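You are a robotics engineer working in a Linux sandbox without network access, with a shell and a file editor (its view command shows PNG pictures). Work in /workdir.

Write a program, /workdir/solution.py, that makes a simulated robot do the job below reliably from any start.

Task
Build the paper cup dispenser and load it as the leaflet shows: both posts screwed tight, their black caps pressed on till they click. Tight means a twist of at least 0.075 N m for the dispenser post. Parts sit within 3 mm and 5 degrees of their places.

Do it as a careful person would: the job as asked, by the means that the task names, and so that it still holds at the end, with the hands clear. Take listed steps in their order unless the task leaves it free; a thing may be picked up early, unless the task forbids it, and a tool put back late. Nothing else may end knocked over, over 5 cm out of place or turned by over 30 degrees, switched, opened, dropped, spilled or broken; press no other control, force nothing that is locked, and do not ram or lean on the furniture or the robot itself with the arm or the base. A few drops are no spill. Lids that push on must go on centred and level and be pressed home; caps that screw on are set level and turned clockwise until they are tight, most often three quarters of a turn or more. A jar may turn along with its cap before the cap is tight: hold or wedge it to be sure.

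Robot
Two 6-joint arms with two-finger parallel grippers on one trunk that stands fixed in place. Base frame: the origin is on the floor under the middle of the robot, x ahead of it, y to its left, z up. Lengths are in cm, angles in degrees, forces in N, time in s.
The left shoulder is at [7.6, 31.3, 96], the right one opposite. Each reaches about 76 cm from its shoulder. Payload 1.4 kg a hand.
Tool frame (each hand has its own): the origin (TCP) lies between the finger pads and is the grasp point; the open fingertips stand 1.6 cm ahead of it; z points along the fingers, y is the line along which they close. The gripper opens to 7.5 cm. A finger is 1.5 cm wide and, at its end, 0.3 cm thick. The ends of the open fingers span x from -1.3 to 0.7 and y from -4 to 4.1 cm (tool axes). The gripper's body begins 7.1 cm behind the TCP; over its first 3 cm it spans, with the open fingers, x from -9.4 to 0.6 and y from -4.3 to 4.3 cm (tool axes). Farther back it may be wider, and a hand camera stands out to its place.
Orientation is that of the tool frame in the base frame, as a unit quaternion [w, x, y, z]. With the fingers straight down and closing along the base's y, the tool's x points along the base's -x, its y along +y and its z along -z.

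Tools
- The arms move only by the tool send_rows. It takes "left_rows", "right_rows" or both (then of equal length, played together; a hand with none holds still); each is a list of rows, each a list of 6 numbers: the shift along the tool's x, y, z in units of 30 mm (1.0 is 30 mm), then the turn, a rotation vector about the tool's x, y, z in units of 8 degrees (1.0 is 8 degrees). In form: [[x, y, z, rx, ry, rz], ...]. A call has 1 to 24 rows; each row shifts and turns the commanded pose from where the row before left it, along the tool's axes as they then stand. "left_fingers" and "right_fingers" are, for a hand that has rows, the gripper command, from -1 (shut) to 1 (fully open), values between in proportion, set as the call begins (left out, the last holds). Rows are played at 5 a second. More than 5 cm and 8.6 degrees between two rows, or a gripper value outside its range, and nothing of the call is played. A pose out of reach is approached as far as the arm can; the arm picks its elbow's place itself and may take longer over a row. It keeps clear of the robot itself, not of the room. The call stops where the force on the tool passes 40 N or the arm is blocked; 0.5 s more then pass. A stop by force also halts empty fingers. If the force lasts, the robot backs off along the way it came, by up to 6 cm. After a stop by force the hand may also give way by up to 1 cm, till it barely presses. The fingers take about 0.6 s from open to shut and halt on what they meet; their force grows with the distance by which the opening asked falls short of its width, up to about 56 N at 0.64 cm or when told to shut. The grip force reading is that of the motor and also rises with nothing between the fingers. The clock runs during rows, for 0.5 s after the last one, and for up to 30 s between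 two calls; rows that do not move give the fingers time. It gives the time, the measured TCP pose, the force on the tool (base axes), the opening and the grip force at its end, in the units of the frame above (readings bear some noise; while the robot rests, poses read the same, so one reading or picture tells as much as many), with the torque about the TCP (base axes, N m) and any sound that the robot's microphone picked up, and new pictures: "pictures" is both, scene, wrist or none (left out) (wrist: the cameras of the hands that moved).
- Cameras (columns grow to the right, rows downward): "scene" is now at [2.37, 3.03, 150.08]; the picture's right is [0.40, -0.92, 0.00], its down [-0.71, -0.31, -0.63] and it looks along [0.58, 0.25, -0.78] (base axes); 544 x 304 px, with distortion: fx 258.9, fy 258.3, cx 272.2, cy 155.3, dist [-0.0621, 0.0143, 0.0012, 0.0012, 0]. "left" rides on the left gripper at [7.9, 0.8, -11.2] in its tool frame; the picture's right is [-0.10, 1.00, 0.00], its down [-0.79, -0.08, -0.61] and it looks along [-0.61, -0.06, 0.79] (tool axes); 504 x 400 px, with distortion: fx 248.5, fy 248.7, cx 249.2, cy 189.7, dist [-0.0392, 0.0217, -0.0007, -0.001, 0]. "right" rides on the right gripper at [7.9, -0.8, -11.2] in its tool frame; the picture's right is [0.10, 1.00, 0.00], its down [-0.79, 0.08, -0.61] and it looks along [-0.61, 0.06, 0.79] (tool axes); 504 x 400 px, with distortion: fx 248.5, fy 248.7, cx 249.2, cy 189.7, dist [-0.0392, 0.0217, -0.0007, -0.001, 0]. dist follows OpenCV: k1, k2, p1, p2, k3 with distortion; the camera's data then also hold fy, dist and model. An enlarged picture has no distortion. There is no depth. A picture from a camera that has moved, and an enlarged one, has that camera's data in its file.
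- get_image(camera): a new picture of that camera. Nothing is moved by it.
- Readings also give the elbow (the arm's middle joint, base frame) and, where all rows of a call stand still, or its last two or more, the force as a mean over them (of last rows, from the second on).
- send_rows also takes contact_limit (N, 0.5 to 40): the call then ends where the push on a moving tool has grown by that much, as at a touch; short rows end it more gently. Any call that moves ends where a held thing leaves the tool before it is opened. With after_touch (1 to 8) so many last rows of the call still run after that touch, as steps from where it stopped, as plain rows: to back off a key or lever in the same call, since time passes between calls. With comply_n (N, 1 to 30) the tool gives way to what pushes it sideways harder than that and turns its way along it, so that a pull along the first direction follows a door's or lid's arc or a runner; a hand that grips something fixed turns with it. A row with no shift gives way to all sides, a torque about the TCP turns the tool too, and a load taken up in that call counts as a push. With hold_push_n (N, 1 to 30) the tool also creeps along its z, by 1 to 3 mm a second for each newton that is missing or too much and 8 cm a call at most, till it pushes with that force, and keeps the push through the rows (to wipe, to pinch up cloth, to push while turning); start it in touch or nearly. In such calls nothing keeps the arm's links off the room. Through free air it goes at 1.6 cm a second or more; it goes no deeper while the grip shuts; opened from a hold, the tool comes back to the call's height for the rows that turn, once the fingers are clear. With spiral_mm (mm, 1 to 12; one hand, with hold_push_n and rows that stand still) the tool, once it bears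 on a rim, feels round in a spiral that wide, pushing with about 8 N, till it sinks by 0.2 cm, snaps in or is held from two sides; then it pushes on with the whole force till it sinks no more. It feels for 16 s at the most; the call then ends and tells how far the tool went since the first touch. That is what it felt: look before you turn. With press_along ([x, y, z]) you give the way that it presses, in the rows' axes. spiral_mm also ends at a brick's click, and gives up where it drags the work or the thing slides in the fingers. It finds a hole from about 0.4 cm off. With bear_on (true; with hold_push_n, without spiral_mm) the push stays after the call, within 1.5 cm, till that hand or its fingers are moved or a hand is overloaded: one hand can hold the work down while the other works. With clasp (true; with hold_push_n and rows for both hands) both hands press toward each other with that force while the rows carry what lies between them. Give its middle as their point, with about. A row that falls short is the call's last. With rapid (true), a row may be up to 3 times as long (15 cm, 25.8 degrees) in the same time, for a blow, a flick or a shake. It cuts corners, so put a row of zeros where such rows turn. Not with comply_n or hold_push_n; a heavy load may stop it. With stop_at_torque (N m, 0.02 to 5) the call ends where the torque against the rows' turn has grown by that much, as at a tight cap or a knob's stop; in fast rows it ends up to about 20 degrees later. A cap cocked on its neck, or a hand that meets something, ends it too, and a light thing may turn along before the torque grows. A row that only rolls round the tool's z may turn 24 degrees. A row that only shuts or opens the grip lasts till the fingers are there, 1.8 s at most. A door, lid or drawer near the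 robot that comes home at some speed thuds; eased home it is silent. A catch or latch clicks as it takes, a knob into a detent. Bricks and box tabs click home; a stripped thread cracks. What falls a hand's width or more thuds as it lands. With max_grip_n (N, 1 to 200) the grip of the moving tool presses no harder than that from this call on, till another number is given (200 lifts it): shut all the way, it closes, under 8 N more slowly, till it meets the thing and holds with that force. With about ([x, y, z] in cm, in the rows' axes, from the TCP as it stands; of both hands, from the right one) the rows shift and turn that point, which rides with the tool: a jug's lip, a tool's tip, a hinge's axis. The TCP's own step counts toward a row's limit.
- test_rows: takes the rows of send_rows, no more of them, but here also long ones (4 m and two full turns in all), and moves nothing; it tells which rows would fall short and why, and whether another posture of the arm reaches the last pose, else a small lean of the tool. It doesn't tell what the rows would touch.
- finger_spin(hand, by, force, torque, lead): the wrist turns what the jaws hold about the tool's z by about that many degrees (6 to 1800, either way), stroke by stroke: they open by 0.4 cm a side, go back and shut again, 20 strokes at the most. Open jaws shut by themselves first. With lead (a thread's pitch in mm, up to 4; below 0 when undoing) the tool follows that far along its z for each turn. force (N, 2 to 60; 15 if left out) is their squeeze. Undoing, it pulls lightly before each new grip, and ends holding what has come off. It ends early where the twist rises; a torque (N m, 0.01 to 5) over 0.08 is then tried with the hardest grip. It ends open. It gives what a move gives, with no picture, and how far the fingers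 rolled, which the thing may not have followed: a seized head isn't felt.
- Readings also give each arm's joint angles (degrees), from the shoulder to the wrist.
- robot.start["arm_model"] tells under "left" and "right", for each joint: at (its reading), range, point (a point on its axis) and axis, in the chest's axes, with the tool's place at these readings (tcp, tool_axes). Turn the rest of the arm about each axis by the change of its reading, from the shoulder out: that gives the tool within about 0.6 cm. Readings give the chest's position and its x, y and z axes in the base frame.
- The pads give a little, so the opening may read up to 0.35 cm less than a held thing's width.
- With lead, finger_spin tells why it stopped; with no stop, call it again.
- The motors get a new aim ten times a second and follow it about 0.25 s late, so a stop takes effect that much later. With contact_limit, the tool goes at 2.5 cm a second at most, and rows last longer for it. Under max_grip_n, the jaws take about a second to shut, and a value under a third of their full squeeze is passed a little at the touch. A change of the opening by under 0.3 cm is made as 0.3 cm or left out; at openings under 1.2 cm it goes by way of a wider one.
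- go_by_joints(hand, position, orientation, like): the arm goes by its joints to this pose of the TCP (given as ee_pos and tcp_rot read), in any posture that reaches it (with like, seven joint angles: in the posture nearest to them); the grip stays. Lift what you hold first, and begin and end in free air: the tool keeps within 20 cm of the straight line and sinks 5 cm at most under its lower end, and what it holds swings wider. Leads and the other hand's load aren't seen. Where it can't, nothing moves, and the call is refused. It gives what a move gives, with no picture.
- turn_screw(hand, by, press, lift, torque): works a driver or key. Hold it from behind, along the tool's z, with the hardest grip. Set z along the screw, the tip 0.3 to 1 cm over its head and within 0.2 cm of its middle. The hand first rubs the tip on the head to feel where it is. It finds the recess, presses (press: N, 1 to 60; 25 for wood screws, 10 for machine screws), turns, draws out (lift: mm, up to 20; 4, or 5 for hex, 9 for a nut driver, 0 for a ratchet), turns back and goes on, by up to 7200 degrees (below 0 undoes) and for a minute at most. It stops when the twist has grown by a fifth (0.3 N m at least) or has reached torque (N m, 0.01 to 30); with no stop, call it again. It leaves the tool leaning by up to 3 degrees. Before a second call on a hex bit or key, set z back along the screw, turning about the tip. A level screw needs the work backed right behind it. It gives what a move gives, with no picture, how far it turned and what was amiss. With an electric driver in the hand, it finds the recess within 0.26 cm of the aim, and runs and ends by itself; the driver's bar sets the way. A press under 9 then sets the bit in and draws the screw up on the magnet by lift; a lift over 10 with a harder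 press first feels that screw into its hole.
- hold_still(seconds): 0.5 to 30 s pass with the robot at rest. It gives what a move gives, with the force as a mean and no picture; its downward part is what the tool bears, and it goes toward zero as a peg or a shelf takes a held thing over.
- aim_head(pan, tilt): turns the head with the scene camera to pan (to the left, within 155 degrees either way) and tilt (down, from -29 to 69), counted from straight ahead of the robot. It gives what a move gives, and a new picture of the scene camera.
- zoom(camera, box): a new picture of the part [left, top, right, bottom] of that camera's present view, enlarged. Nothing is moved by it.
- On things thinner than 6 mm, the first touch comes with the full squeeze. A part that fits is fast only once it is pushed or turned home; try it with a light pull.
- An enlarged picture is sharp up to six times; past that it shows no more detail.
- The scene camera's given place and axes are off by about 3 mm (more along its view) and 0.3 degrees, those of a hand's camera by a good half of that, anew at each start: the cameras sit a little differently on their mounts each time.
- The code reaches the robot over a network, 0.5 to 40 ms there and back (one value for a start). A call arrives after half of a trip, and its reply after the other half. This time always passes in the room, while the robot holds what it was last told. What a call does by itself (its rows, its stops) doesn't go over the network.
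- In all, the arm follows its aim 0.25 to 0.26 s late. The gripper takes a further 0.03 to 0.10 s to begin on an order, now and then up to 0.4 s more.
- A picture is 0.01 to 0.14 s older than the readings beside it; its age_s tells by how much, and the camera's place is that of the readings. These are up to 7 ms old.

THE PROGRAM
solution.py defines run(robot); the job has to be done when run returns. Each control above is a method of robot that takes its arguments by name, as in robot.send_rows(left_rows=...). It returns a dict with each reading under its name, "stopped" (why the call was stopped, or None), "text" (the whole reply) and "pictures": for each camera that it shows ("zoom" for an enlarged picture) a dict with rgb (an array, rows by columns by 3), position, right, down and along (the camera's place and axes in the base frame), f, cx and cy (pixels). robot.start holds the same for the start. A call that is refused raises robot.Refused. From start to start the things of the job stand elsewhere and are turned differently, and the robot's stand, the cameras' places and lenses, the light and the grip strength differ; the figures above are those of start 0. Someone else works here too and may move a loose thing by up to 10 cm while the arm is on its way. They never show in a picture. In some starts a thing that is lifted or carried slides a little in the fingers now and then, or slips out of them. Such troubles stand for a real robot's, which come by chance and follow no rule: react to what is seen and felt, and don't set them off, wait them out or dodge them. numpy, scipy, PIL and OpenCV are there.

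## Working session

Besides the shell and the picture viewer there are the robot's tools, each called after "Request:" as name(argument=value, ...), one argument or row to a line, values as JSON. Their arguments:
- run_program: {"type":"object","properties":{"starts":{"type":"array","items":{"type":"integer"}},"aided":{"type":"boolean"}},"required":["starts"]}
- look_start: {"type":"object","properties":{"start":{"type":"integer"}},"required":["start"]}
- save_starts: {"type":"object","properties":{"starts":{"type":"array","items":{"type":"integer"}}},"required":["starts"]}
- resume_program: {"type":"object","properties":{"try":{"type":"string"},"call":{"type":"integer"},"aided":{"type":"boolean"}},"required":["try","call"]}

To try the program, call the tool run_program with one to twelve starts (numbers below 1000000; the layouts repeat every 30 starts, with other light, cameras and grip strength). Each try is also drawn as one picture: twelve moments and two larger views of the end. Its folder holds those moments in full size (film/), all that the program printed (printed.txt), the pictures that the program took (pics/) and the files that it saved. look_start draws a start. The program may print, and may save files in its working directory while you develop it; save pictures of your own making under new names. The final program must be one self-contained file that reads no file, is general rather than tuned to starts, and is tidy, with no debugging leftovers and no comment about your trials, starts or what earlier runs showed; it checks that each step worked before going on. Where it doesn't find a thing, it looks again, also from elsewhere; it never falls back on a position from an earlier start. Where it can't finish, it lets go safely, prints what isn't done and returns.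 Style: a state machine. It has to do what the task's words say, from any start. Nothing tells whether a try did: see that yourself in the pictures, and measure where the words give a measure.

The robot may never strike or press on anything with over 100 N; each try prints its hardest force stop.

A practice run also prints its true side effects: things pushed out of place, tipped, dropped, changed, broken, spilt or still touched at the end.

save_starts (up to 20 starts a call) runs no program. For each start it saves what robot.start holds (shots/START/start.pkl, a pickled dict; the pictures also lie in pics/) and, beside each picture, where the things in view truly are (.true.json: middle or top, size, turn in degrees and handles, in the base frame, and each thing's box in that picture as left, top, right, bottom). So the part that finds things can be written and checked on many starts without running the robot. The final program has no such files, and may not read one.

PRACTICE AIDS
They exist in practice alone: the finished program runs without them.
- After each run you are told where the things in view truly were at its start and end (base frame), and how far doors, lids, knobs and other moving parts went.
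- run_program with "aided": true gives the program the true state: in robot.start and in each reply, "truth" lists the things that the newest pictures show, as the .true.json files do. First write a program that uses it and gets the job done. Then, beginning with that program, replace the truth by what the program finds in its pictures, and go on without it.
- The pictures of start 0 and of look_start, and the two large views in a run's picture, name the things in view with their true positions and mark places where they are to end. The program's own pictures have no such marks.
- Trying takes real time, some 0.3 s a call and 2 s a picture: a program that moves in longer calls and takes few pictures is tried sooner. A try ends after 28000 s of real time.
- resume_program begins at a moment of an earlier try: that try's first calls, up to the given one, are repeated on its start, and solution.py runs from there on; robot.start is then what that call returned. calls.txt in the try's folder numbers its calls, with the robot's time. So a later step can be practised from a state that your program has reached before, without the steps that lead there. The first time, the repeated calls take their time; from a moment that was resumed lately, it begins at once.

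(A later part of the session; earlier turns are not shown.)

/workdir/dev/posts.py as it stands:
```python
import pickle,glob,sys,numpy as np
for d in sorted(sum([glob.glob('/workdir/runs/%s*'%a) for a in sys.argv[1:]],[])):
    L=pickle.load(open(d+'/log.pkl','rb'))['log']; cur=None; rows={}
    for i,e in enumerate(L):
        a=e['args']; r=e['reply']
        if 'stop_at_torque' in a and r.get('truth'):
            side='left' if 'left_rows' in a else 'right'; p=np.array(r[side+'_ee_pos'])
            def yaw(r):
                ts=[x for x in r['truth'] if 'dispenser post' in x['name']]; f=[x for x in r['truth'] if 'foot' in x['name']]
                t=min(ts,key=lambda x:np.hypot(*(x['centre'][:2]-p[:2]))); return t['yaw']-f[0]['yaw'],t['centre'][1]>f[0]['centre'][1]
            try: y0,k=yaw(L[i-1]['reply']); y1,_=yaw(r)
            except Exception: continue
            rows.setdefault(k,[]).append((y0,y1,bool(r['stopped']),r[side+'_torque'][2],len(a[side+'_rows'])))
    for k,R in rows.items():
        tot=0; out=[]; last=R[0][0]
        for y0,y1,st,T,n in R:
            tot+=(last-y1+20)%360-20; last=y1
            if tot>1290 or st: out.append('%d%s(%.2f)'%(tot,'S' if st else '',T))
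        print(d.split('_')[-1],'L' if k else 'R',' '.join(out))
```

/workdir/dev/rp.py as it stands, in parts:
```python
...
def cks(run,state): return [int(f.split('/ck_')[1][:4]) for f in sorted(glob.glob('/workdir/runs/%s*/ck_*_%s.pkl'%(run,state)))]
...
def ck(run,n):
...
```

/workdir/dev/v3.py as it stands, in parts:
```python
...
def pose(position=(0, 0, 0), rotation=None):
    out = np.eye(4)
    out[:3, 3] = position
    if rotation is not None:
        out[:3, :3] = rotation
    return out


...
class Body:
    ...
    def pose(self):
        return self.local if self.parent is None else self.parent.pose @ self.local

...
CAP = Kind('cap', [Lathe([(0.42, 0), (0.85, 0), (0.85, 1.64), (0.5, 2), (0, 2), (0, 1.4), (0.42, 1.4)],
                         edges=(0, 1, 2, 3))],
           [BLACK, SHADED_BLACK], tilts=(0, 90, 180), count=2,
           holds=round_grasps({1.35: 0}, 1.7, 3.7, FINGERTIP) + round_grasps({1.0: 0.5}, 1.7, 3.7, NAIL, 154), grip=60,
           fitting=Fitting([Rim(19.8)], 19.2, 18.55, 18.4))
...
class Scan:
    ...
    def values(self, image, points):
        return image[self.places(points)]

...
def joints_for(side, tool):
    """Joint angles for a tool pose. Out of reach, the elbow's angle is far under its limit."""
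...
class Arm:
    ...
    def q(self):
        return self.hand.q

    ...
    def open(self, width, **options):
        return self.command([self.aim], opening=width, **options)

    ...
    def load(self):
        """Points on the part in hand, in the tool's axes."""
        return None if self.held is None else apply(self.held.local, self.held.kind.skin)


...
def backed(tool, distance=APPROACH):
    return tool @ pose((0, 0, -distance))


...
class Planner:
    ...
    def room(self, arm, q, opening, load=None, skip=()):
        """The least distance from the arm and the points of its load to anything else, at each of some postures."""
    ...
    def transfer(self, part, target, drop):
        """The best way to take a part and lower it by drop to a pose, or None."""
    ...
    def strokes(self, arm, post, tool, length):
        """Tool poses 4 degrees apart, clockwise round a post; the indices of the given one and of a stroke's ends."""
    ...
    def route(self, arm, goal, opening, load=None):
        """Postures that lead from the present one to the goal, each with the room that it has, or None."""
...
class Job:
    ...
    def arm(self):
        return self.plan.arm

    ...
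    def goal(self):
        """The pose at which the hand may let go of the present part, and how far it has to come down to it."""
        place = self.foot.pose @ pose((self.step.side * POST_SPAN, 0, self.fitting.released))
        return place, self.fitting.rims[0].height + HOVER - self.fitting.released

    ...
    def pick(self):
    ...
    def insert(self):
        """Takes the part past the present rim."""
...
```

Request:
run_program(
  starts=[410,411,412,413,414,415,416,417,418,419,431,438],
)

```text
start 410: the program ran to its end; ended at 1006 s after 805 calls; force stops 0; side effects: none; picture: runs/038_start410/film.png
truly, at the start (base frame, cm): dispenser foot middle [49.6, 11.5, 74.1], turned -123.0 degrees; blue ring plate middle [40.9, 41.2, 75.0], turned 2.0 degrees; rubber collar middle [44.4, 30.3, 74.9], turned -88.0 degrees; clear dispenser tube middle [65.3, 30.6, 78.0], turned -76.0 degrees; white ring plate middle [44.3, -19.0, 75.0], turned 0.0 degrees; tasting cup stack middle [59.7, -8.4, 79.4], turned 103.0 degrees; dispenser lid middle [46.5, -10.7, 75.2], turned 86.0 degrees; dispenser post middle [54.4, 43.2, 83.1], turned -88.0 degrees; dispenser post middle [57.8, -20.5, 83.1], turned -90.0 degrees; post cap middle [35.8, 33.3, 74.8], turned 114.0 degrees; post cap middle [35.4, 0.9, 74.0], turned 137.0 degrees; second dispenser parts board middle [48.3, -13.5, 73.9], turned -90.0 degrees; first dispenser parts board middle [45.2, 35.9, 73.9], turned -88.0 degrees
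truly, at the end (base frame, cm): dispenser foot middle [49.7, 11.5, 74.1], turned -123.0 degrees; blue ring plate middle [49.7, 11.5, 81.8], turned 57.0 degrees; rubber collar middle [49.7, 11.5, 82.5], turned -81.0 degrees; clear dispenser tube middle [49.7, 11.5, 87.6], turned -98.0 degrees; white ring plate middle [49.7, 11.5, 91.0], turned 57.0 degrees; tasting cup stack middle [49.8, 11.5, 84.0], turned 130.0 degrees; dispenser lid middle [49.7, 11.5, 93.3], turned 114.0 degrees; dispenser post middle [52.5, 15.9, 83.5], turned -118.0 degrees; dispenser post middle [46.9, 7.1, 83.5], turned -51.0 degrees; post cap middle [52.5, 15.9, 92.4], turned 91.0 degrees; post cap middle [46.9, 7.1, 92.4], turned 156.0 degrees; first dispenser parts board middle [45.2, 35.9, 73.9], turned -88.0 degrees
The dispenser is built and loaded.

start 411: the program ran to its end; ended at 1043 s after 849 calls; force stops 0; side effects: none; picture: runs/038_start411/film.png
truly, at the start (base frame, cm): dispenser foot middle [45.2, 7.7, 74.1], turned -84.0 degrees; blue ring plate middle [39.3, 42.0, 75.0], turned 0.0 degrees; rubber collar middle [42.3, 31.0, 74.9], turned -90.0 degrees; clear dispenser tube middle [53.8, 28.0, 78.8], turned 129.0 degrees; white ring plate middle [39.3, -19.0, 75.0], turned 0.0 degrees; tasting cup stack middle [62.3, -5.5, 78.6], turned -84.0 degrees; dispenser lid middle [45.2, -9.0, 75.2], turned 5.0 degrees; dispenser post middle [52.8, 43.5, 83.1], turned -90.0 degrees; dispenser post middle [52.8, -20.5, 83.1], turned -90.0 degrees; post cap middle [35.8, 36.1, 74.8], turned -1.0 degrees; post cap middle [30.2, -4.9, 74.8], turned 43.0 degrees; second dispenser parts board middle [43.3, -13.5, 73.9], turned -90.0 degrees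; first dispenser parts board middle [43.3, 36.5, 73.9], turned -90.0 degrees
truly, at the end (base frame, cm): dispenser foot middle [45.3, 7.7, 74.1], turned -83.0 degrees; blue ring plate middle [45.3, 7.8, 81.8], turned -83.0 degrees; rubber collar middle [45.3, 7.8, 82.5], turned -128.0 degrees; clear dispenser tube middle [45.3, 7.8, 87.6], turned 64.0 degrees; white ring plate middle [45.3, 7.8, 91.0], turned 97.0 degrees; tasting cup stack middle [45.3, 7.7, 84.0], turned -55.0 degrees; dispenser lid middle [45.3, 7.7, 93.3], turned 22.0 degrees; dispenser post middle [44.7, 12.9, 83.5], turned -132.0 degrees; dispenser post middle [45.9, 2.6, 83.5], turned -63.0 degrees; post cap middle [44.7, 12.9, 92.4], turned -34.0 degrees; post cap middle [45.9, 2.6, 92.4], turned 60.0 degrees; first dispenser parts board middle [43.3, 36.5, 73.9], turned -90.0 degrees; second dispenser parts board middle [43.3, -13.5, 73.9], turned -90.0 degrees
Setback: the tube is not where it was.
The dispenser is built and loaded.

start 412: the program ran to its end; ended at 1199 s after 874 calls; force stops 0; side effects: none; picture: runs/038_start412/film.png
truly, at the start (base frame, cm): dispenser foot middle [50.0, 1.6, 74.1], turned -103.0 degrees; blue ring plate middle [44.3, 32.0, 75.0], turned 0.0 degrees; rubber collar middle [47.3, 21.0, 74.9], turned -90.0 degrees; clear dispenser tube middle [58.3, 16.4, 78.8], turned -5.0 degrees; white ring plate middle [44.3, -29.0, 75.0], turned 0.0 degrees; tasting cup stack middle [71.0, -26.1, 78.6], turned -177.0 degrees; dispenser lid middle [50.1, -18.2, 75.2], turned 9.0 degrees; dispenser post middle [57.8, 33.5, 83.1], turned -90.0 degrees; dispenser post middle [57.8, -30.5, 83.1], turned -90.0 degrees; post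 cap middle [44.9, 14.5, 74.0], turned 123.0 degrees; post cap middle [40.3, -8.8, 74.0], turned -31.0 degrees; second dispenser parts board middle [48.3, -23.5, 73.9], turned -90.0 degrees; first dispenser parts board middle [48.3, 26.5, 73.9], turned -90.0 degrees
truly, at the end (base frame, cm): dispenser foot middle [49.9, 1.6, 74.1], turned -104.0 degrees; blue ring plate middle [50.0, 1.6, 81.8], turned -104.0 degrees; rubber collar middle [49.9, 1.6, 82.5], turned -122.0 degrees; clear dispenser tube middle [49.9, 1.5, 87.6], turned -10.0 degrees; white ring plate middle [49.9, 1.6, 91.0], turned 76.0 degrees; tasting cup stack middle [49.9, 1.6, 84.0], turned -143.0 degrees; dispenser lid middle [50.0, 1.6, 93.3], turned 34.0 degrees; dispenser post middle [51.2, 6.6, 83.5], turned -117.0 degrees; dispenser post middle [48.6, -3.4, 83.5], turned -76.0 degrees; post cap middle [51.2, 6.6, 92.4], turned -173.0 degrees; post cap middle [48.6, -3.4, 92.4], turned -26.0 degrees; first dispenser parts board middle [48.3, 26.5, 73.9], turned -90.0 degrees; second dispenser parts board middle [48.3, -23.5, 73.9], turned -90.0 degrees
Setback: the post is not in the fingers.
The dispenser is built and loaded.

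start 413: the program ran to its end; ended at 1101 s after 887 calls; force stops 0; side effects: none; picture: runs/038_start413/film.png
truly, at the start (base frame, cm): dispenser foot middle [42.4, 3.5, 74.1], turned -104.0 degrees; blue ring plate middle [39.3, 32.0, 75.0], turned 0.0 degrees; rubber collar middle [42.3, 21.0, 74.9], turned -90.0 degrees; clear dispenser tube middle [51.9, 19.0, 78.8], turned 166.0 degrees; white ring plate middle [34.4, -27.6, 75.0], turned -21.0 degrees; tasting cup stack middle [60.1, -19.4, 78.6], turned -133.0 degrees; dispenser lid middle [42.1, -21.0, 75.2], turned -101.0 degrees; dispenser post middle [52.8, 33.5, 83.1], turned -90.0 degrees; dispenser post middle [46.5, -33.7, 83.1], turned -111.0 degrees; post cap middle [28.3, 25.6, 73.8], turned -77.0 degrees; post cap middle [33.9, -19.3, 74.8], turned 51.0 degrees; first dispenser parts board middle [43.3, 26.5, 73.9], turned -90.0 degrees; second dispenser parts board middle [40.1, -23.9, 73.9], turned -111.0 degrees
truly, at the end (base frame, cm): dispenser foot middle [42.5, 3.5, 74.1], turned -104.0 degrees; blue ring plate middle [42.5, 3.5, 81.8], turned -103.0 degrees; rubber collar middle [42.5, 3.4, 82.5], turned -150.0 degrees; clear dispenser tube middle [42.5, 3.5, 87.6], turned 99.0 degrees; white ring plate middle [42.5, 3.5, 91.0], turned 76.0 degrees; tasting cup stack middle [42.5, 3.4, 84.0], turned -98.0 degrees; dispenser lid middle [42.5, 3.5, 93.3], turned -74.0 degrees; dispenser post middle [43.7, 8.5, 83.5], turned -128.0 degrees; dispenser post middle [41.3, -1.6, 83.5], turned -63.0 degrees; post cap middle [41.3, -1.6, 92.4], turned -177.0 degrees; post cap middle [43.7, 8.5, 92.4], turned 77.0 degrees; second dispenser parts board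 middle [40.1, -23.9, 73.9], turned -111.0 degrees; first dispenser parts board middle [43.3, 26.5, 73.9], turned -90.0 degrees
Setback: no free way for the left arm.
Setback: no free way for the left arm.
Setback: no free way for the left arm.
The dispenser is built and loaded.

start 414: the program ran to its end; ended at 1134 s after 889 calls; force stops 0; side effects: none; picture: runs/038_start414/film.png
truly, at the start (base frame, cm): dispenser foot middle [46.8, 13.0, 74.1], turned -89.0 degrees; blue ring plate middle [43.6, 41.9, 75.0], turned -3.0 degrees; rubber collar middle [42.8, 31.7, 74.9], turned 21.0 degrees; clear dispenser tube middle [55.3, 36.0, 78.8], turned 55.0 degrees; white ring plate middle [44.3, -19.0, 75.0], turned 0.0 degrees; tasting cup stack middle [56.3, 12.4, 75.4], turned -42.0 degrees; dispenser lid middle [41.3, -7.6, 75.2], turned -84.0 degrees; dispenser post middle [57.2, 42.7, 83.1], turned -93.0 degrees; dispenser post middle [57.8, -20.5, 83.1], turned -90.0 degrees; post cap middle [34.2, 26.3, 74.8], turned 138.0 degrees; post cap middle [35.5, -9.4, 74.8], turned -87.0 degrees; second dispenser parts board middle [48.3, -13.5, 73.9], turned -90.0 degrees; first dispenser parts board middle [47.3, 36.2, 73.9], turned -93.0 degrees
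truly, at the end (base frame, cm): dispenser foot middle [46.9, 12.9, 74.1], turned -89.0 degrees; blue ring plate middle [46.9, 13.0, 81.8], turned -89.0 degrees; rubber collar middle [46.9, 12.9, 82.5], turned -14.0 degrees; clear dispenser tube middle [46.9, 12.9, 87.6], turned 5.0 degrees; white ring plate middle [46.9, 12.9, 91.0], turned 91.0 degrees; tasting cup stack middle [46.9, 12.9, 84.0], turned -124.0 degrees; dispenser lid middle [47.0, 12.9, 93.3], turned -53.0 degrees; dispenser post middle [46.8, 18.1, 83.5], turned -121.0 degrees; dispenser post middle [46.9, 7.7, 83.5], turned -59.0 degrees; post cap middle [46.8, 18.1, 92.4], turned 129.0 degrees; post cap middle [46.9, 7.7, 92.4], turned -66.0 degrees; first dispenser parts board middle [47.3, 36.2, 73.9], turned -93.0 degrees
The dispenser is built and loaded.

start 415: the program ran to its end; ended at 1011 s after 817 calls; force stops 0; side effects: none; picture: runs/038_start415/film.png
truly, at the start (base frame, cm): dispenser foot middle [42.4, -0.7, 74.1], turned -73.0 degrees; blue ring plate middle [39.3, 27.0, 75.0], turned 0.0 degrees; rubber collar middle [43.9, 17.3, 74.9], turned 149.0 degrees; clear dispenser tube middle [60.7, 11.6, 78.0], turned 85.0 degrees; white ring plate middle [36.2, -32.8, 75.0], turned -5.0 degrees; tasting cup stack middle [51.0, -22.7, 79.4], turned 39.0 degrees; dispenser lid middle [37.6, -23.0, 75.2], turned 98.0 degrees; dispenser post middle [52.8, 28.5, 83.1], turned -90.0 degrees; dispenser post middle [49.5, -35.5, 83.1], turned -95.0 degrees; post cap middle [28.6, 18.7, 74.0], turned -95.0 degrees; post cap middle [28.9, -26.1, 74.8], turned 94.0 degrees; second dispenser parts board middle [40.7, -27.7, 73.9], turned -95.0 degrees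; first dispenser parts board middle [43.3, 21.5, 73.9], turned -90.0 degrees
truly, at the end (base frame, cm): dispenser foot middle [42.4, -0.7, 74.1], turned -73.0 degrees; blue ring plate middle [42.4, -0.7, 81.8], turned -73.0 degrees; rubber collar middle [42.4, -0.7, 82.5], turned 129.0 degrees; clear dispenser tube middle [42.4, -0.7, 87.6], turned 61.0 degrees; white ring plate middle [42.4, -0.7, 91.0], turned 107.0 degrees; tasting cup stack middle [42.4, -0.7, 84.0], turned 77.0 degrees; dispenser lid middle [42.4, -0.7, 93.3], turned 125.0 degrees; dispenser post middle [40.9, 4.3, 83.5], turned -122.0 degrees; dispenser post middle [43.9, -5.7, 83.5], turned -49.0 degrees; post cap middle [40.9, 4.3, 92.4], turned 122.0 degrees; post cap middle [43.9, -5.7, 92.4], turned 92.0 degrees; second dispenser parts board middle [40.7, -27.7, 73.9], turned -95.0 degrees; first dispenser parts board middle [43.3, 21.5, 73.9], turned -90.0 degrees
The dispenser is built and loaded.

start 416: the program ran to its end; ended at 1147 s after 885 calls; force stops 0; side effects: none; picture: runs/038_start416/film.png
truly, at the start (base frame, cm): dispenser foot middle [44.5, 14.6, 74.1], turned -82.0 degrees; blue ring plate middle [39.3, 47.0, 75.0], turned 0.0 degrees; rubber collar middle [42.3, 36.0, 74.9], turned -90.0 degrees; clear dispenser tube middle [65.6, 42.0, 78.0], turned 134.0 degrees; white ring plate middle [39.3, -14.0, 75.0], turned 0.0 degrees; tasting cup stack middle [51.6, -9.0, 79.4], turned 164.0 degrees; dispenser lid middle [42.3, -3.0, 75.2], turned -90.0 degrees; dispenser post middle [52.8, 48.5, 83.1], turned -90.0 degrees; dispenser post middle [52.8, -15.5, 83.1], turned -90.0 degrees; post cap middle [33.9, 38.4, 74.8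], turned 53.0 degrees; post cap middle [28.6, -6.7, 74.0], turned 148.0 degrees; first dispenser parts board middle [43.3, 41.5, 73.9], turned -90.0 degrees; second dispenser parts board middle [43.3, -8.5, 73.9], turned -90.0 degrees
truly, at the end (base frame, cm): dispenser foot middle [44.6, 14.7, 74.1], turned -82.0 degrees; blue ring plate middle [44.6, 14.7, 81.8], turned -82.0 degrees; rubber collar middle [44.6, 14.6, 82.5], turned -128.0 degrees; clear dispenser tube middle [44.6, 14.6, 87.6], turned 101.0 degrees; white ring plate middle [44.6, 14.6, 91.0], turned -82.0 degrees; tasting cup stack middle [44.7, 14.6, 84.0], turned -177.0 degrees; dispenser lid middle [44.7, 14.5, 93.3], turned -73.0 degrees; dispenser post middle [43.9, 19.8, 83.5], turned -120.0 degrees; dispenser post middle [45.3, 9.5, 83.5], turned -63.0 degrees; post cap middle [43.9, 19.8, 92.4], turned 10.0 degrees; post cap middle [45.3, 9.5, 92.4], turned 7.0 degrees; first dispenser parts board middle [43.3, 41.5, 73.9], turned -90.0 degrees
Setback: the tube has slid in the fingers.
The dispenser is built and loaded.

start 417: the program ran to its end; ended at 1166 s after 929 calls; force stops 0; side effects: none; picture: runs/038_start417/film.png
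truly, at the start (base frame, cm): dispenser foot middle [51.4, -5.9, 74.1], turned -85.0 degrees; blue ring plate middle [49.3, 27.0, 75.0], turned 0.0 degrees; rubber collar middle [52.3, 16.0, 74.9], turned -90.0 degrees; clear dispenser tube middle [72.1, 12.0, 78.0], turned -115.0 degrees; white ring plate middle [49.3, -34.0, 75.0], turned 0.0 degrees; tasting cup stack middle [66.4, -22.4, 79.4], turned -141.0 degrees; dispenser lid middle [49.2, -24.8, 75.2], turned -38.0 degrees; dispenser post middle [62.8, 28.5, 83.1], turned -90.0 degrees; dispenser post middle [62.8, -35.5, 83.1], turned -90.0 degrees; post cap middle [41.3, 6.6, 74.0], turned 67.0 degrees; post cap middle [41.1, -13.5, 74.0], turned 80.0 degrees; second dispenser parts board middle [53.3, -28.5, 73.9], turned -90.0 degrees; first dispenser parts board middle [53.3, 21.5, 73.9], turned -90.0 degrees
truly, at the end (base frame, cm): dispenser foot middle [51.5, -5.8, 74.1], turned -85.0 degrees; blue ring plate middle [51.5, -5.9, 81.8], turned -85.0 degrees; rubber collar middle [51.5, -5.9, 82.5], turned -122.0 degrees; clear dispenser tube middle [51.5, -5.9, 87.6], turned -167.0 degrees; white ring plate middle [51.5, -5.9, 91.0], turned 95.0 degrees; tasting cup stack middle [51.5, -6.0, 84.0], turned -124.0 degrees; dispenser lid middle [51.5, -5.9, 93.3], turned -22.0 degrees; dispenser post middle [51.0, -0.7, 83.5], turned -122.0 degrees; dispenser post middle [51.9, -11.0, 83.5], turned -66.0 degrees; post cap middle [51.0, -0.7, 92.4], turned 53.0 degrees; post cap middle [51.9, -11.0, 92.4], turned 86.0 degrees; second dispenser parts board middle [53.3, -28.5, 73.9], turned -90.0 degrees; first dispenser parts board middle [53.3, 21.5, 73.9], turned -90.0 degrees
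Setback: a move was stopped in row 4 (left hand): the held thing left the tool.
Setback: the white plate is not in the fingers.
Setback: the right arm did not get there.
The dispenser is built and loaded.

start 418: the program ran to its end; ended at 1010 s after 806 calls; force stops 0; side effects: none; picture: runs/038_start418/film.png
truly, at the start (base frame, cm): dispenser foot middle [51.7, 4.4, 74.1], turned -95.0 degrees; blue ring plate middle [49.3, 37.0, 75.0], turned 0.0 degrees; rubber collar middle [52.3, 26.0, 74.9], turned -90.0 degrees; clear dispenser tube middle [61.4, 22.4, 78.8], turned 77.0 degrees; white ring plate middle [49.3, -24.0, 75.0], turned 0.0 degrees; tasting cup stack middle [65.0, -17.4, 79.4], turned 135.0 degrees; dispenser lid middle [48.9, -12.0, 75.2], turned 178.0 degrees; dispenser post middle [62.8, 38.5, 83.1], turned -90.0 degrees; dispenser post middle [62.8, -25.5, 83.1], turned -90.0 degrees; post cap middle [41.2, 17.2, 74.0], turned 39.0 degrees; post cap middle [39.9, -5.1, 74.0], turned 104.0 degrees; second dispenser parts board middle [53.3, -18.5, 73.9], turned -90.0 degrees; first dispenser parts board middle [53.3, 31.5, 73.9], turned -90.0 degrees
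truly, at the end (base frame, cm): dispenser foot middle [51.8, 4.4, 74.1], turned -95.0 degrees; blue ring plate middle [51.8, 4.4, 81.8], turned -95.0 degrees; rubber collar middle [51.8, 4.4, 82.5], turned -121.0 degrees; clear dispenser tube middle [51.8, 4.4, 87.6], turned 41.0 degrees; white ring plate middle [51.8, 4.4, 91.0], turned 85.0 degrees; tasting cup stack middle [51.8, 4.4, 84.0], turned 157.0 degrees; dispenser lid middle [51.9, 4.3, 93.3], turned -167.0 degrees; dispenser post middle [52.2, 9.6, 83.5], turned -119.0 degrees; dispenser post middle [51.4, -0.8, 83.5], turned -54.0 degrees; post cap middle [52.2, 9.6, 92.4], turned 24.0 degrees; post cap middle [51.4, -0.8, 92.4], turned 110.0 degrees; first dispenser parts board middle [53.3, 31.5, 73.9], turned -90.0 degrees
The dispenser is built and loaded.

start 419: the program ran to its end; ended at 1285 s after 968 calls; force stops 0; side effects: none; picture: runs/038_start419/film.png
truly, at the start (base frame, cm): dispenser foot middle [50.5, 12.2, 74.1], turned -86.0 degrees; blue ring plate middle [45.2, 46.2, 75.0], turned 2.0 degrees; rubber collar middle [42.6, 35.9, 74.9], turned -173.0 degrees; clear dispenser tube middle [62.3, 39.5, 78.8], turned -36.0 degrees; white ring plate middle [44.3, -14.0, 75.0], turned 0.0 degrees; tasting cup stack middle [66.9, -9.1, 76.5], turned -137.0 degrees; dispenser lid middle [44.7, -4.2, 75.2], turned -121.0 degrees; dispenser post middle [58.7, 48.1, 83.1], turned -88.0 degrees; dispenser post middle [57.8, -15.5, 83.1], turned -90.0 degrees; post cap middle [36.5, 41.1, 74.8], turned 161.0 degrees; post cap middle [33.1, -0.1, 73.8], turned -92.0 degrees; second dispenser parts board middle [48.3, -8.5, 73.9], turned -90.0 degrees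; first dispenser parts board middle [49.4, 40.9, 73.9], turned -88.0 degrees
truly, at the end (base frame, cm): dispenser foot middle [50.5, 12.3, 74.1], turned -86.0 degrees; blue ring plate middle [50.6, 12.3, 81.8], turned -86.0 degrees; rubber collar middle [50.5, 12.2, 82.5], turned 143.0 degrees; clear dispenser tube middle [50.6, 12.2, 87.6], turned -56.0 degrees; white ring plate middle [50.5, 12.3, 91.0], turned -86.0 degrees; tasting cup stack middle [50.5, 12.3, 84.0], turned 168.0 degrees; dispenser lid middle [50.6, 12.2, 93.3], turned -108.0 degrees; dispenser post middle [50.2, 17.5, 83.5], turned -123.0 degrees; dispenser post middle [50.9, 7.1, 83.5], turned -68.0 degrees; post cap middle [50.2, 17.5, 92.4], turned 125.0 degrees; post cap middle [50.9, 7.1, 92.4], turned 167.0 degrees; first dispenser parts board middle [49.4, 40.9, 73.9], turned -88.0 degrees
The dispenser is built and loaded.

start 431: the program ran to its end; ended at 1180 s after 949 calls; force stops 0; side effects: none; picture: runs/038_start431/film.png
truly, at the start (base frame, cm): dispenser foot middle [48.3, 11.1, 74.1], turned -80.0 degrees; blue ring plate middle [44.1, 40.9, 75.0], turned 4.0 degrees; rubber collar middle [45.9, 31.1, 74.9], turned 167.0 degrees; clear dispenser tube middle [68.8, 25.5, 75.7], turned -108.0 degrees; white ring plate middle [44.3, -19.0, 75.0], turned 0.0 degrees; tasting cup stack middle [58.2, -5.2, 79.4], turned 117.0 degrees; dispenser lid middle [48.1, -11.1, 75.2], turned 178.0 degrees; dispenser post middle [57.4, 43.3, 83.1], turned -86.0 degrees; dispenser post middle [57.8, -20.5, 83.1], turned -90.0 degrees; post cap middle [35.1, 36.2, 74.8], turned -176.0 degrees; post cap middle [34.5, -0.8, 73.8], turned 18.0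 degrees; first dispenser parts board middle [48.5, 35.7, 73.9], turned -86.0 degrees; second dispenser parts board middle [48.3, -13.5, 73.9], turned -90.0 degrees
truly, at the end (base frame, cm): dispenser foot middle [48.5, 11.3, 74.1], turned -79.0 degrees; blue ring plate middle [48.5, 11.2, 81.8], turned -79.0 degrees; rubber collar middle [48.5, 11.2, 82.5], turned 120.0 degrees; clear dispenser tube middle [48.5, 11.2, 87.6], turned -53.0 degrees; white ring plate middle [48.6, 11.2, 91.0], turned -79.0 degrees; tasting cup stack middle [48.5, 11.2, 84.0], turned 127.0 degrees; dispenser lid middle [48.6, 11.2, 93.3], turned -162.0 degrees; dispenser post middle [47.5, 16.4, 83.5], turned -115.0 degrees; dispenser post middle [49.6, 6.2, 83.5], turned -58.0 degrees; post cap middle [47.5, 16.4, 92.4], turned 165.0 degrees; post cap middle [49.6, 6.2, 92.4], turned -29.0 degrees; first dispenser parts board middle [48.5, 35.7, 73.9], turned -86.0 degrees
Setback: a move was stopped in row 4 (left hand): the held thing left the tool.
Setback: a move was stopped in row 3 (left hand): the held thing left the tool.
The dispenser is built and loaded.

start 438: the program ran to its end; ended at 1084 s after 875 calls; force stops 0; side effects: none; picture: runs/038_start438/film.png
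truly, at the start (base frame, cm): dispenser foot middle [46.9, -5.7, 74.1], turned -93.0 degrees; blue ring plate middle [44.3, 27.0, 75.0], turned 0.0 degrees; rubber collar middle [47.3, 16.0, 74.9], turned -90.0 degrees; clear dispenser tube middle [66.2, 16.8, 76.8], turned 69.0 degrees; white ring plate middle [43.8, -33.5, 75.0], turned 0.0 degrees; tasting cup stack middle [69.9, -29.2, 78.6], turned -158.0 degrees; dispenser lid middle [48.4, -22.5, 75.2], turned 127.0 degrees; dispenser post middle [57.8, 28.5, 83.1], turned -90.0 degrees; dispenser post middle [57.3, -35.0, 83.1], turned -90.0 degrees; post cap middle [33.4, 26.2, 73.8], turned 88.0 degrees; post cap middle [40.1, -18.3, 74.8], turned -30.0 degrees; second dispenser parts board middle [47.8, -28.0, 73.9], turned -90.0 degrees; first dispenser parts board middle [48.3, 21.5, 73.9], turned -90.0 degrees
truly, at the end (base frame, cm): dispenser foot middle [47.1, -5.6, 74.1], turned -92.0 degrees; blue ring plate middle [47.1, -5.6, 81.8], turned -92.0 degrees; rubber collar middle [47.1, -5.7, 82.5], turned -119.0 degrees; clear dispenser tube middle [47.1, -5.7, 87.6], turned -138.0 degrees; white ring plate middle [47.0, -5.7, 91.0], turned 88.0 degrees; tasting cup stack middle [47.0, -5.7, 84.0], turned -136.0 degrees; dispenser lid middle [47.1, -5.6, 93.3], turned 146.0 degrees; dispenser post middle [47.2, -0.4, 83.5], turned -121.0 degrees; dispenser post middle [46.9, -10.8, 83.5], turned -55.0 degrees; post cap middle [47.2, -0.4, 92.4], turned -177.0 degrees; post cap middle [46.9, -10.8, 92.4], turned -36.0 degrees; second dispenser parts board middle [47.8, -28.0, 73.9], turned -90.0 degrees; first dispenser parts board middle [48.2, 21.5, 73.9], turned -90.0 degrees
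Setback: the cap has not clicked.
Setback: the cap is not where it was.
The dispenser is built and loaded.
```

```bash
cd /workdir; grep -h -B8 -A3 "no free way" runs/02[89]*/trace.txt runs/03[1-4]*/trace.txt | cut -c1-170 | grep "] [A-Z]" | head -30; awk '{print $1,$2,$4}' runs/038_start413/calls.txt | awk '{d=$2-t; if(d>14) printf "%s:%s(+%.0f %s) ",$1,$2,d,$3; t=$2}'
```

```text
21:38.0(+33 send_rows) 569:799.2(+31 send_rows) 
```

View /workdir/runs/038_start413/film.png

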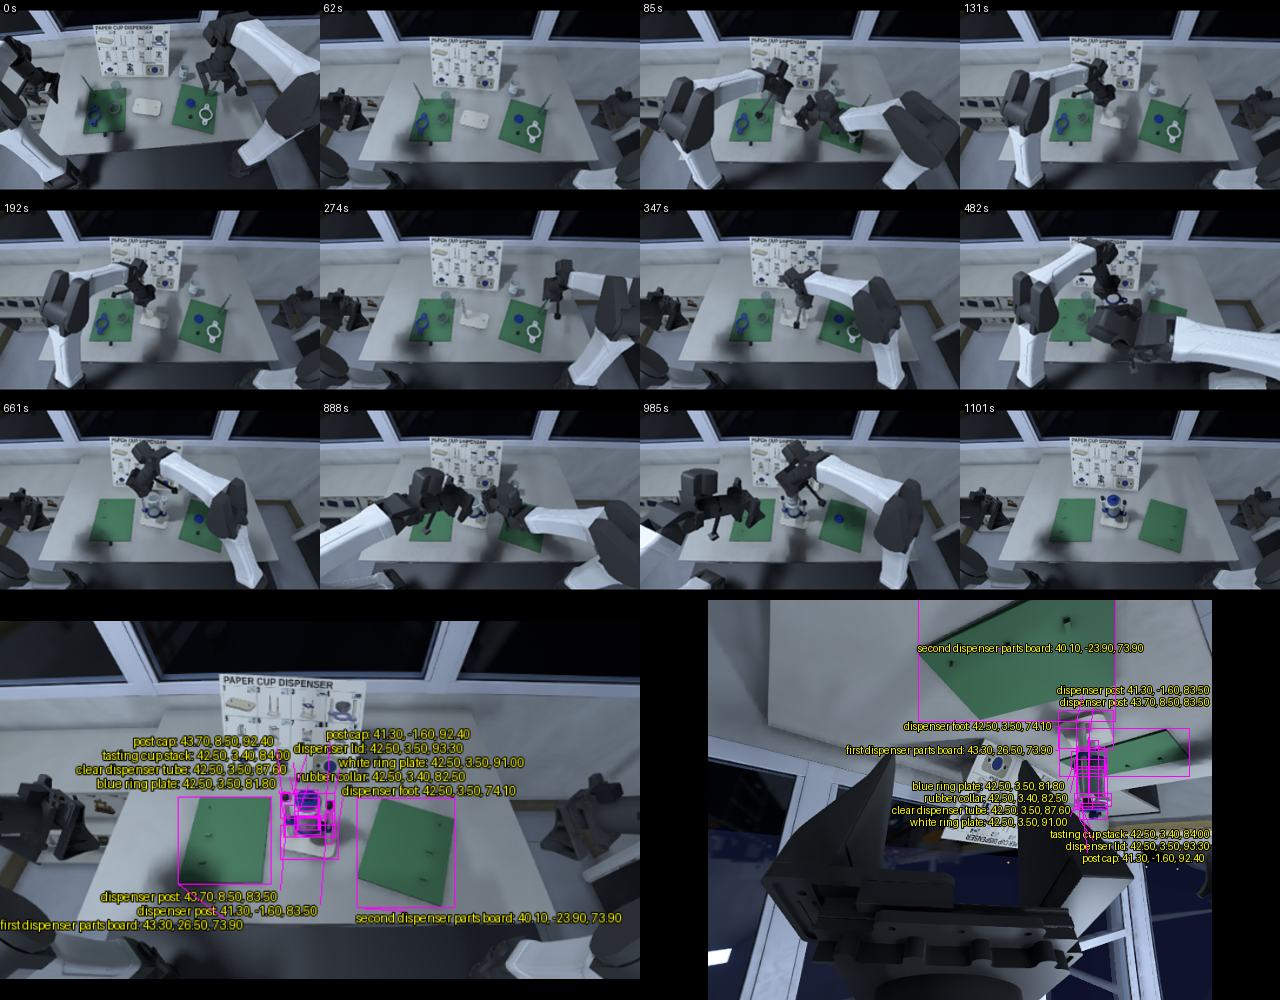

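```bash
cd /workdir && awk '{print $1,$2,$4}' runs/038_start413/calls.txt | sed -n '520,620p' | awk '{k=$3; if(k!=p){printf "\n%s %s %s", $1,$2,$3; p=k} else printf " ."}' | tr '\n' ';' | sed 's/send_rows/S/g; s/zoom/Z/g'; echo; grep "] [A-Z]" runs/034_start383/trace.txt | grep -i "PICK\|SETB\|CARRY" | cut -c1-130; cat > /tmp/nf.py <<'E'
import sys,time; sys.path.insert(0,'/workdir/dev')
from rp import *
run=sys.argv[1]
for n in cks(run,'pick'):
    j=ck(run,n)
    if j.part.kind is not CAP: continue
    for a in j.arms.values(): a.shut=False
    for k in range(4):
        j.planner.unrest=0.4*k
        plan=j.planner.transfer(j.part,*j.goal())
        if not plan: print(n,'no plan'); continue
        tool=backed(plan.part.pose@plan.pick@plan.grasp.tool); q=joints_for(plan.arm.side,tool); t=time.time()
        r=j.planner.route(plan.arm,tool,plan.grasp.opening)
        print(n,plan.arm.side,'cost %.1f'%plan.cost,'q',q,'room %.2f'%j.planner.room(plan.arm,q[None],plan.grasp.opening)[0],'route',r is not None and len(r[0]),'%.1fs'%(time.time()-t),flush=True)
E
OMP_NUM_THREADS=1 timeout 400 python /tmp/nf.py 034_start383
```

```text
;520 731.8 Z . . . .;525 736.4 S;526 736.5 Z . .;529 737.7 S;530 737.7 Z .;532 739.0 S .;534 739.9 Z .;536 741.1 S . . . . . . . .;545 748.4 Z .;547 749.6 S . . . . . .;554 757.3 Z . .;557 762.0 S . .;560 767.0 Z . . . . . . . .;569 799.2 S .;571 802.5 Z .;573 803.7 S;574 803.7 Z;575 804.8 S . . . . .;581 809.7 Z;582 815.6 S .;584 816.9 Z .;586 818.2 S . . . . . . . . .;596 832.1 Z . . . . . . . .;605 836.1 S . .;608 842.8 Z .;610 844.0 S;611 844.0 Z;612 845.0 S . . . . . . .;620 851.6 Z
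[46 60s] PICK post left w 1.2 at [ 0.   0.  12.2] tilt 28 cost 0.1 
[60 78s] CARRY post left w 1.2 at [-0.12  0.09 12.17] tilt 28 cost 0.0 
[138 262s] PICK post right w 1.2 at [ 0.   0.  12.2] tilt 28 cost 0.1 
[149 275s] CARRY post right w 1.2 at [ 0.12 -0.04 12.21] tilt 28 cost 0.0 
[236 464s] PICK blue plate left w 2.6 at [-5.07  0.    1.31] tilt 14 cost 0.8 
[250 480s] CARRY blue plate left w 2.6 at [-5.08  0.1   1.32] tilt 13 cost 0.4 
[323 546s] PICK collar left w 0.3 at [0.04 2.9  3.19] tilt 7 cost 0.8 
[327 554s] SETBACK in pick collar the collar is not where it was
[355 558s] PICK collar left w 0.3 at [-0.04  2.9   3.19] tilt -7 cost 1.2 
[365 576s] CARRY collar left w 0.3 at [0.28 2.76 3.14] tilt -7 cost 0.6 
[415 621s] PICK tube left w 5.5 at [0.  0.  8.2] tilt 14 cost 0.1 
[427 635s] CARRY tube left w 5.5 at [0.11 0.09 8.02] tilt 14 cost 0.0 
[487 685s] PICK white plate right w 2.6 at [4.81 0.   1.22] tilt 35 cost 1.3 
[499 699s] CARRY white plate right w 2.6 at [ 4.93 -0.03  1.23] tilt 35 cost 0.1 
[554 748s] PICK cap left w 1.7 at [-0.29  0.    2.22] tilt 28 cost 0.7 
[568 769s] CARRY cap left w 1.7 at [-0.25  0.08  2.1 ] tilt 29 cost 0.0 
[622 812s] PICK cap left w 1.7 at [1.2  0.   0.83] tilt -91 cost 7.3 RELAY
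[657 877s] PICK cap right w 1.7 at [-1.08  0.    1.55] tilt 70 cost 1.9 
[668 891s] CARRY cap right w 1.7 at [-0.96 -0.03  1.48] tilt 71 cost 0.2 
[764 987s] PICK cups right w 4.8 at [ 0.  0. 10.] tilt 35 cost 0.2 
[775 1000s] CARRY cups right w 4.8 at [ 0.04 -0.02 10.11] tilt 35 cost 0.0 
[876 1082s] PICK lid right w 1.7 at [-0.29  0.    3.27] tilt 28 cost 0.5 
[890 1098s] CARRY lid right w 1.7 at [-0.39 -0.01  3.22] tilt 28 cost 0.0 
554 left cost 0.7 q [-60.75  52.36  71.57  28.39  -1.42   1.63] room 3.00 route 93 0.8s
554 left cost 0.8 q [-60.75  52.36  71.57  28.39  -1.42   1.63] room 3.00 route 94 1.0s
554 left cost 1.0 q [-60.84  46.41  86.17  12.74  -1.16   1.86] room 2.41 route 89 0.4s
554 left cost 0.8 q [-60.94  42.66  98.03  -2.36  -0.86   2.06] room 1.00 route 93 0.8s
622 no plan
622 no plan
622 no plan
622 no plan
657 right cost 1.9 q [30.81 54.77 71.17 70.8  -5.02 13.19] room 1.51 route 68 0.0s
657 right cost 2.1 q [30.88 55.64 70.15 70.95 -5.   13.12] room 1.46 route 68 0.0s
657 right cost 2.2 q [30.88 55.64 70.15 70.95 -5.   13.12] room 1.46 route 68 0.0s
657 right cost 2.5 q [30.81 54.77 71.17 70.8  -5.02 13.19] room 1.51 route 68 0.0s
```

```bash
cd /workdir && for r in 038_start413 036_start407; do awk '{print $1,$2,$4}' runs/$r/calls.txt | awk '{k=$3; if(k!=p){if(p)printf "%s%d@%d(%ds) ", p,c,s,t; p=k;c=0;s=$1;t=$2} c++}' | sed 's/send_rows/S/g; s/zoom/Z/g' | tr ' ' '\n' | grep -B3 -A3 -E '^Z([6-9]|[1-9][0-9])@' | tr '\n' ' ' | sed 's/ -- /\n/g'; echo; echo; done
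```

```text
aim_head1@1(1s) S2@2(3s) Z17@4(5s) S1@21(38s) Z1@22(38s) S1@23(41s)
S1@32(56s) Z1@33(56s) S1@34(59s) Z12@35(59s) S2@47(65s) Z2@49(68s) S1@51(69s)
S34@89(102s) Z3@123(254s) S2@126(259s) Z9@128(260s) S2@137(264s) Z2@139(267s) S1@141(268s)
S35@178(299s) Z3@213(443s) S2@216(448s) Z9@218(449s) S2@227(454s) Z2@229(456s) S1@231(458s)
S7@286(505s) Z3@293(511s) S3@296(517s) Z9@299(523s) S2@308(526s) Z2@310(530s) S1@312(531s)
S5@346(564s) Z3@351(568s) S6@354(571s) Z9@360(586s) S2@369(589s) Z2@371(592s) S1@373(594s)
S5@407(623s) Z3@412(627s) S3@415(632s) Z9@418(638s) S2@427(642s) Z2@429(645s) S1@431(647s)
S5@480(689s) Z3@485(693s) S3@488(699s) Z12@491(705s) S3@503(712s) Z2@506(719s) S1@508(720s)
S7@547(749s) Z3@554(757s) S3@557(762s) Z9@560(767s) S2@569(799s) Z2@571(802s) S1@573(803s)
S2@582(815s) Z2@584(816s) S10@586(818s) Z9@596(832s) S3@605(836s) Z2@608(842s) S1@610(844s)
S7@655(881s) Z3@662(890s) S3@665(896s) Z9@668(901s) S2@677(904s) Z2@679(908s) S1@681(909s)
S5@814(1029s) Z3@819(1033s) S3@822(1038s) Z9@825(1043s) S2@834(1048s) Z2@836(1052s) S1@838(1053s) 

aim_head1@1(1s) S2@2(3s) Z17@4(5s) S1@21(38s) Z1@22(38s) S1@23(41s)
S1@32(57s) Z1@33(57s) S1@34(60s) Z12@35(60s) S2@47(66s) Z2@49(69s) S1@51(70s)
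S37@93(108s) Z3@130(280s) S2@133(285s) Z9@135(286s) S2@144(290s) Z2@146(293s) S1@148(295s)
S40@195(335s) Z3@235(499s) S2@238(504s) Z9@240(505s) S2@249(510s) Z2@251(513s) S1@253(514s)
S7@327(573s) Z3@334(579s) S3@337(585s) Z9@340(590s) S2@349(595s) Z2@351(598s) S1@353(599s)
S1@362(610s) Z1@363(610s) S1@364(614s) Z6@365(614s) S2@371(622s) Z5@373(623s) S1@378(630s)
S3@414(661s) Z3@417(663s) S3@420(670s) Z9@423(675s) S2@432(679s) Z2@434(682s) S1@436(684s)
S5@483(722s) Z3@488(727s) S3@491(733s) Z9@494(737s) S2@503(742s) Z2@505(746s) S1@507(747s)
S4@553(787s) Z3@557(791s) S4@560(796s) Z12@564(804s) S2@576(811s) Z2@578(815s) S1@580(816s)
S6@632(858s) Z3@638(866s) S3@641(871s) Z9@644(876s) S3@653(880s) Z2@656(887s) S1@658(888s)
S6@697(917s) Z3@703(926s) S3@706(931s) Z9@709(936s) S2@718(940s) Z2@720(943s) S1@722(944s)
S6@802(1012s) Z3@808(1017s) S3@811(1023s) Z9@814(1028s) S2@823(1033s) Z2@825(1037s) S1@827(1038s) 
```

```bash
cd /workdir && OMP_NUM_THREADS=1 python dev/posts.py 034 033 032 2>&1 | cut -c1-170; python - <<'E'
import pickle,glob
L=pickle.load(open(glob.glob('/workdir/runs/034_start363')[0]+'/log.pkl','rb'))['log']
k=[e for e in L if 'stop_at_torque' in e['args'] and e['reply']['stopped']]
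print(k[0]['reply']['text'][:1100])
E
```

```text
start330 L 1373(0.10) 1440S(-0.08) 1438S(-0.15) 1437S(-0.08)
start330 R 1342(0.09) 1402(0.09) 1440(0.21) 1440(0.10) 1440(0.18) 1440(0.15) 1440(0.19) 1440(0.20) 1440(0.20) 1440(0.19) 1440(0.27) 1440(0.21) 1440(0.16) 1440(0.26) 1440S
start338 L 1362(0.05) 1430S(-0.04) 1436S(-0.03) 1440S(0.00)
start338 R 1336(0.07) 1434(0.19) 1442(0.14) 1442S(-0.01) 1443(0.10) 1443(0.06) 1443(0.12) 1443(0.11) 1443(0.11) 1443(0.09) 1443S(-0.03)
start339 L 1365(0.10) 1432S(-0.10) 1440S(-0.07) 1440S(-0.07)
start339 R 241S(-0.03) 529S(-0.05) 1384(0.08) 1440(0.14) 1440S(-0.13) 1440S(-0.05)
start351 L 1368(0.10) 1436S(-0.09) 1441S(-0.06) 1440(0.14) 1440S(-0.09)
start351 R 1363(0.04) 1439S(-0.09) 1440S(-0.04) 1440S(0.00)
start354 L 1365(0.08) 1436S(-0.04) 1438S(-0.14) 1438S(-0.11)
start354 R 1300(0.09) 1405(0.02) 1435S(-0.05) 1440S(-0.08) 1440S(-0.02)
start355 L 1367(0.08) 1434S(0.01) 1442S(-0.03) 1442(0.16) 1442S(0.00)
start355 R 1366(0.10) 1434S(-0.08) 1436S(-0.01) 1437S(0.00)
start357 L 1392(0.05) 1439S(-0.08) 1440S(-0.09) 1438S(-0.11)
start357 R 43S(-0.02) 373S(-0.05) 1323(0.09) 1433S(-0.11) 1441S(-0.03) 1441S(-0.10)
start359 L 1364(0.08) 1438(0.12) 1440(0.15) 1441S(-0.08) 1441(0.21) 1441S(-0.11)
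start359 R 1341(0.08) 1401(0.07) 1439(0.08) 1439(0.11) 1439(0.09) 1439(0.11) 1439S(-0.02) 1439S(-0.06)
start360 L 1373(0.04) 1443(0.07) 1442S(-0.05) 1441S(-0.04)
start360 R 1328(0.09) 1367(0.06) 1407(0.09) 1440(0.15) 1440S(-0.02) 1440S(-0.06)
start379 L 1361(0.05) 1438S(-0.12) 1442S(-0.05) 1442S(-0.03)
start379 R 1305(0.07) 1373(0.08) 1437S(-0.11) 1439S(-0.06) 1440S(-0.08) 1440S(-0.04)
start363 L 1364(0.05) 1433S(-0.06) 1436S(-0.01) 1441S(-0.05)
start363 R 1360(0.08) 1438S(-0.06) 1441S(-0.07) 1442S(-0.04)
start366 L 1201S(-0.03) 1281S(-0.04) 1353S(-0.02) 1424S(-0.05) 1439S(-0.05) 1440S(-0.05)
start366 R 1357(0.09) 1431(0.15) 1435S(0.02) 1440(0.15) 1440S(-0.11)
start369 L 1369(0.08) 1434S(-0.07) 1440S(-0.03) 1440S(-0.10)
start369 R 1317(0.02) 1407(0.13) 1435(0.12) 1440(0.16) 1440(0.24) 1440(0.13) 1440(0.15) 1440(0.15) 1440(0.22) 1440S(-0.08) 1440(0.23) 1440S(-0.06)
start378 L 1312(0.06) 1423(0.10) 1440S(-0.01) 1440(0.10) 1440(0.00) 1440S(-0.05)
start378 R 1367(0.07) 1433S(-0.11) 1434S(-0.08) 1436S(-0.05)
start383 L 1366(0.11) 1431S(-0.04) 1443S(-0.01) 1442S(-0.04)
start383 R 1362(0.08) 1434(0.05) 1440S(-0.03) 1440S(-0.03)
start384 L 1366(0.08) 1433S(-0.09) 1440S(0.00) 1440S(-0.03)
start384 R 1319(0.06) 1387(0.03) 1436S(-0.06) 1442(0.16) 1442S(-0.07) 1442S(-0.05)
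start387 L 1323(0.07) 1434(0.14) 1438S(-0.07) 1441S(-0.08)
start387 R 1371(0.05) 1441S(-0.02) 1437S(-0.18) 1440S(-0.07)
start389 L 1364(0.07) 1440(0.15) 1443(0.10) 1443S(-0.09) 1443S(-0.03)
start389 R 1316(0.10) 1368(0.10) 1420(0.15) 1435(0.15) 1437(0.17) 1440(0.15) 1441(0.08) 1441(0.23) 1441(0.22) 1441(0.18) 1441(0.18) 1441(0.19) 1441(0.15) 1441(0.21) 1441(
time_s: 259.0
left_ee_pos: [50.17, 3.31, 86.22]
left_tcp_rot: [0.198, 0.465, 0.854, -0.123]
left_wrist_force: [3.3, -1.6, 2.0]
left_torque: [0.05, -0.02, -0.06]
left_gripper_width: 1.11
left_grasp_force: 31.0
left_joint angles: [28.8, 45.6, 0.0, 68.7, 42.2, 76.3, -25.5]
left_elbow: [24.3, 19.9, 114.5]
right_ee_pos: [28.49, -44.75, 101.37]
right_tcp_rot: [0.295, -0.278, 0.91, 0.088]
right_wrist_force: [0.2, 0.1, -0.2]
right_torque: [0.0, -0.01, 0.0]
right_gripper_width: 7.5
right_grasp_force: 0.1
right_joint angles: [-46.3, -6.4, 0.0, 104.4, 74.7, 54.8, -77.9]
right_elbow: [5.4, -29.29, 122.21]
left joints allow a turn about the tool's z of: [90.0, -150.0]
chest position: [-0.0, -0.01, 96.0]
chest axes: [[1.0, 0.0, 0.0001], [0.0, 1.0, 0.0], [-0.0001, 0.0, 1.0]]
head pan, tilt: [0.0, 56.0]
stopped in row 17 (left hand): the torque grew by the amount asked; the commanded pose is now the measured one
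```

```bash
cd /workdir && cat > /tmp/ps.py <<'E'
import pickle,glob,sys,numpy as np
from scipy.spatial.transform import Rotation as Ro
OUT=[]
for d in sorted(sum([glob.glob('/workdir/runs/%s*'%a) for a in sys.argv[1:]],[])):
    try: L=pickle.load(open(d+'/log.pkl','rb'))['log']
    except Exception: continue
    rows={}
    for i,e in enumerate(L):
        a=e['args']; r=e['reply']
        if 'stop_at_torque' in a and r.get('truth'):
            side='left' if 'left_rows' in a else 'right'; p=np.array(r[side+'_ee_pos'])
            def yaw(r):
                ts=[x for x in r['truth'] if 'dispenser post' in x['name']]; f=[x for x in r['truth'] if 'foot' in x['name']]
                t=min(ts,key=lambda x:np.hypot(*(x['centre'][:2]-p[:2]))); return t['yaw']-f[0]['yaw'],t['centre'][1]>f[0]['centre'][1]
            try: y0,k=yaw(L[i-1]['reply']); y1,_=yaw(r)
            except Exception: continue
            q=lambda r:Ro.from_quat(np.roll(r[side+'_tcp_rot'],-1))
            j=i-1
            while side+'_tcp_rot' not in L[j]['reply']: j-=1
            h=np.degrees((q(r)*q(L[j]['reply']).inv()).magnitude())
            rows.setdefault(k,[]).append((y0,y1,bool(r['stopped']),h,a.get('max_grip_n'),a['stop_at_torque']))
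    for k,R in rows.items():
        tot=0; hand=0; last=R[0][0]; S=[]
        for y0,y1,st,h,g,T in R:
            dy=(last-y1+20)%360-20; tot+=dy; last=y1; hand+=h; S.append((tot,dy,hand,h,st,g,T))
        OUT.append((d.split('/')[-1],k,S))
pickle.dump(OUT,open('/tmp/strokes.pkl','wb'))
E
OMP_NUM_THREADS=1 timeout 500 python /tmp/ps.py 026 027 028 029 031 032 033 034; python - <<'E'
import pickle,numpy as np
O=pickle.load(open('/tmp/strokes.pkl','rb')); print(len(O))
false=[];true=[];reach=[]
for d,k,S in O:
    for tot,dy,hand,h,st,g,T in S:
        if st and tot<1425: false.append((int(h),int(tot),int(hand),d[-3:]))
        if st and tot>=1425 and dy<12: true.append(int(h))
    e=[s for s in S if s[0]>=1425]
    reach.append(int(e[0][2]-max(0,e[0][3]-e[0][1])) if e else -1)
    if not e: print('never',d,k,S[-1])
print('false stops (hand deg, post total, hand total):',false)
print('true stops hand deg',np.percentile(true,[0,10,25,50,75,90,100]))
print('hand total at thread end',np.percentile(reach,[0,10,25,50,75,90,100]),sorted(reach)[-8:])
E
```

```text
106
false stops (hand deg, post total, hand total): [(55, 353, 353, '138'), (71, 780, 783, '138'), (67, 1087, 1089, '138'), (18, 317, 321, '219'), (9, 327, 330, '219'), (14, 342, 345, '219'), (9, 471, 473, '219'), (7, 596, 601, '219'), (10, 1203, 1211, '219'), (32, 1236, 1243, '219'), (7, 1244, 1251, '219'), (33, 33, 33, '256'), (85, 237, 238, '256'), (0, 1031, 1038, '256'), (45, 44, 45, '308'), (54, 95, 99, '308'), (17, 220, 235, '308'), (3, 772, 478, '308'), (81, 1022, 1159, '308'), (1, 241, 243, '339'), (1, 529, 532, '339'), (43, 43, 43, '357'), (91, 373, 374, '357'), (74, 1201, 1204, '366'), (77, 1281, 1282, '366'), (73, 1353, 1355, '366'), (69, 1424, 1425, '366')]
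true stops hand deg [  2.   43.1  65.   71.   81.   85.9 105. ]
hand total at thread end [1429. 1438. 1440. 1443. 1448. 1453. 1581.] [1455, 1456, 1460, 1462, 1463, 1470, 1504, 1581]
```

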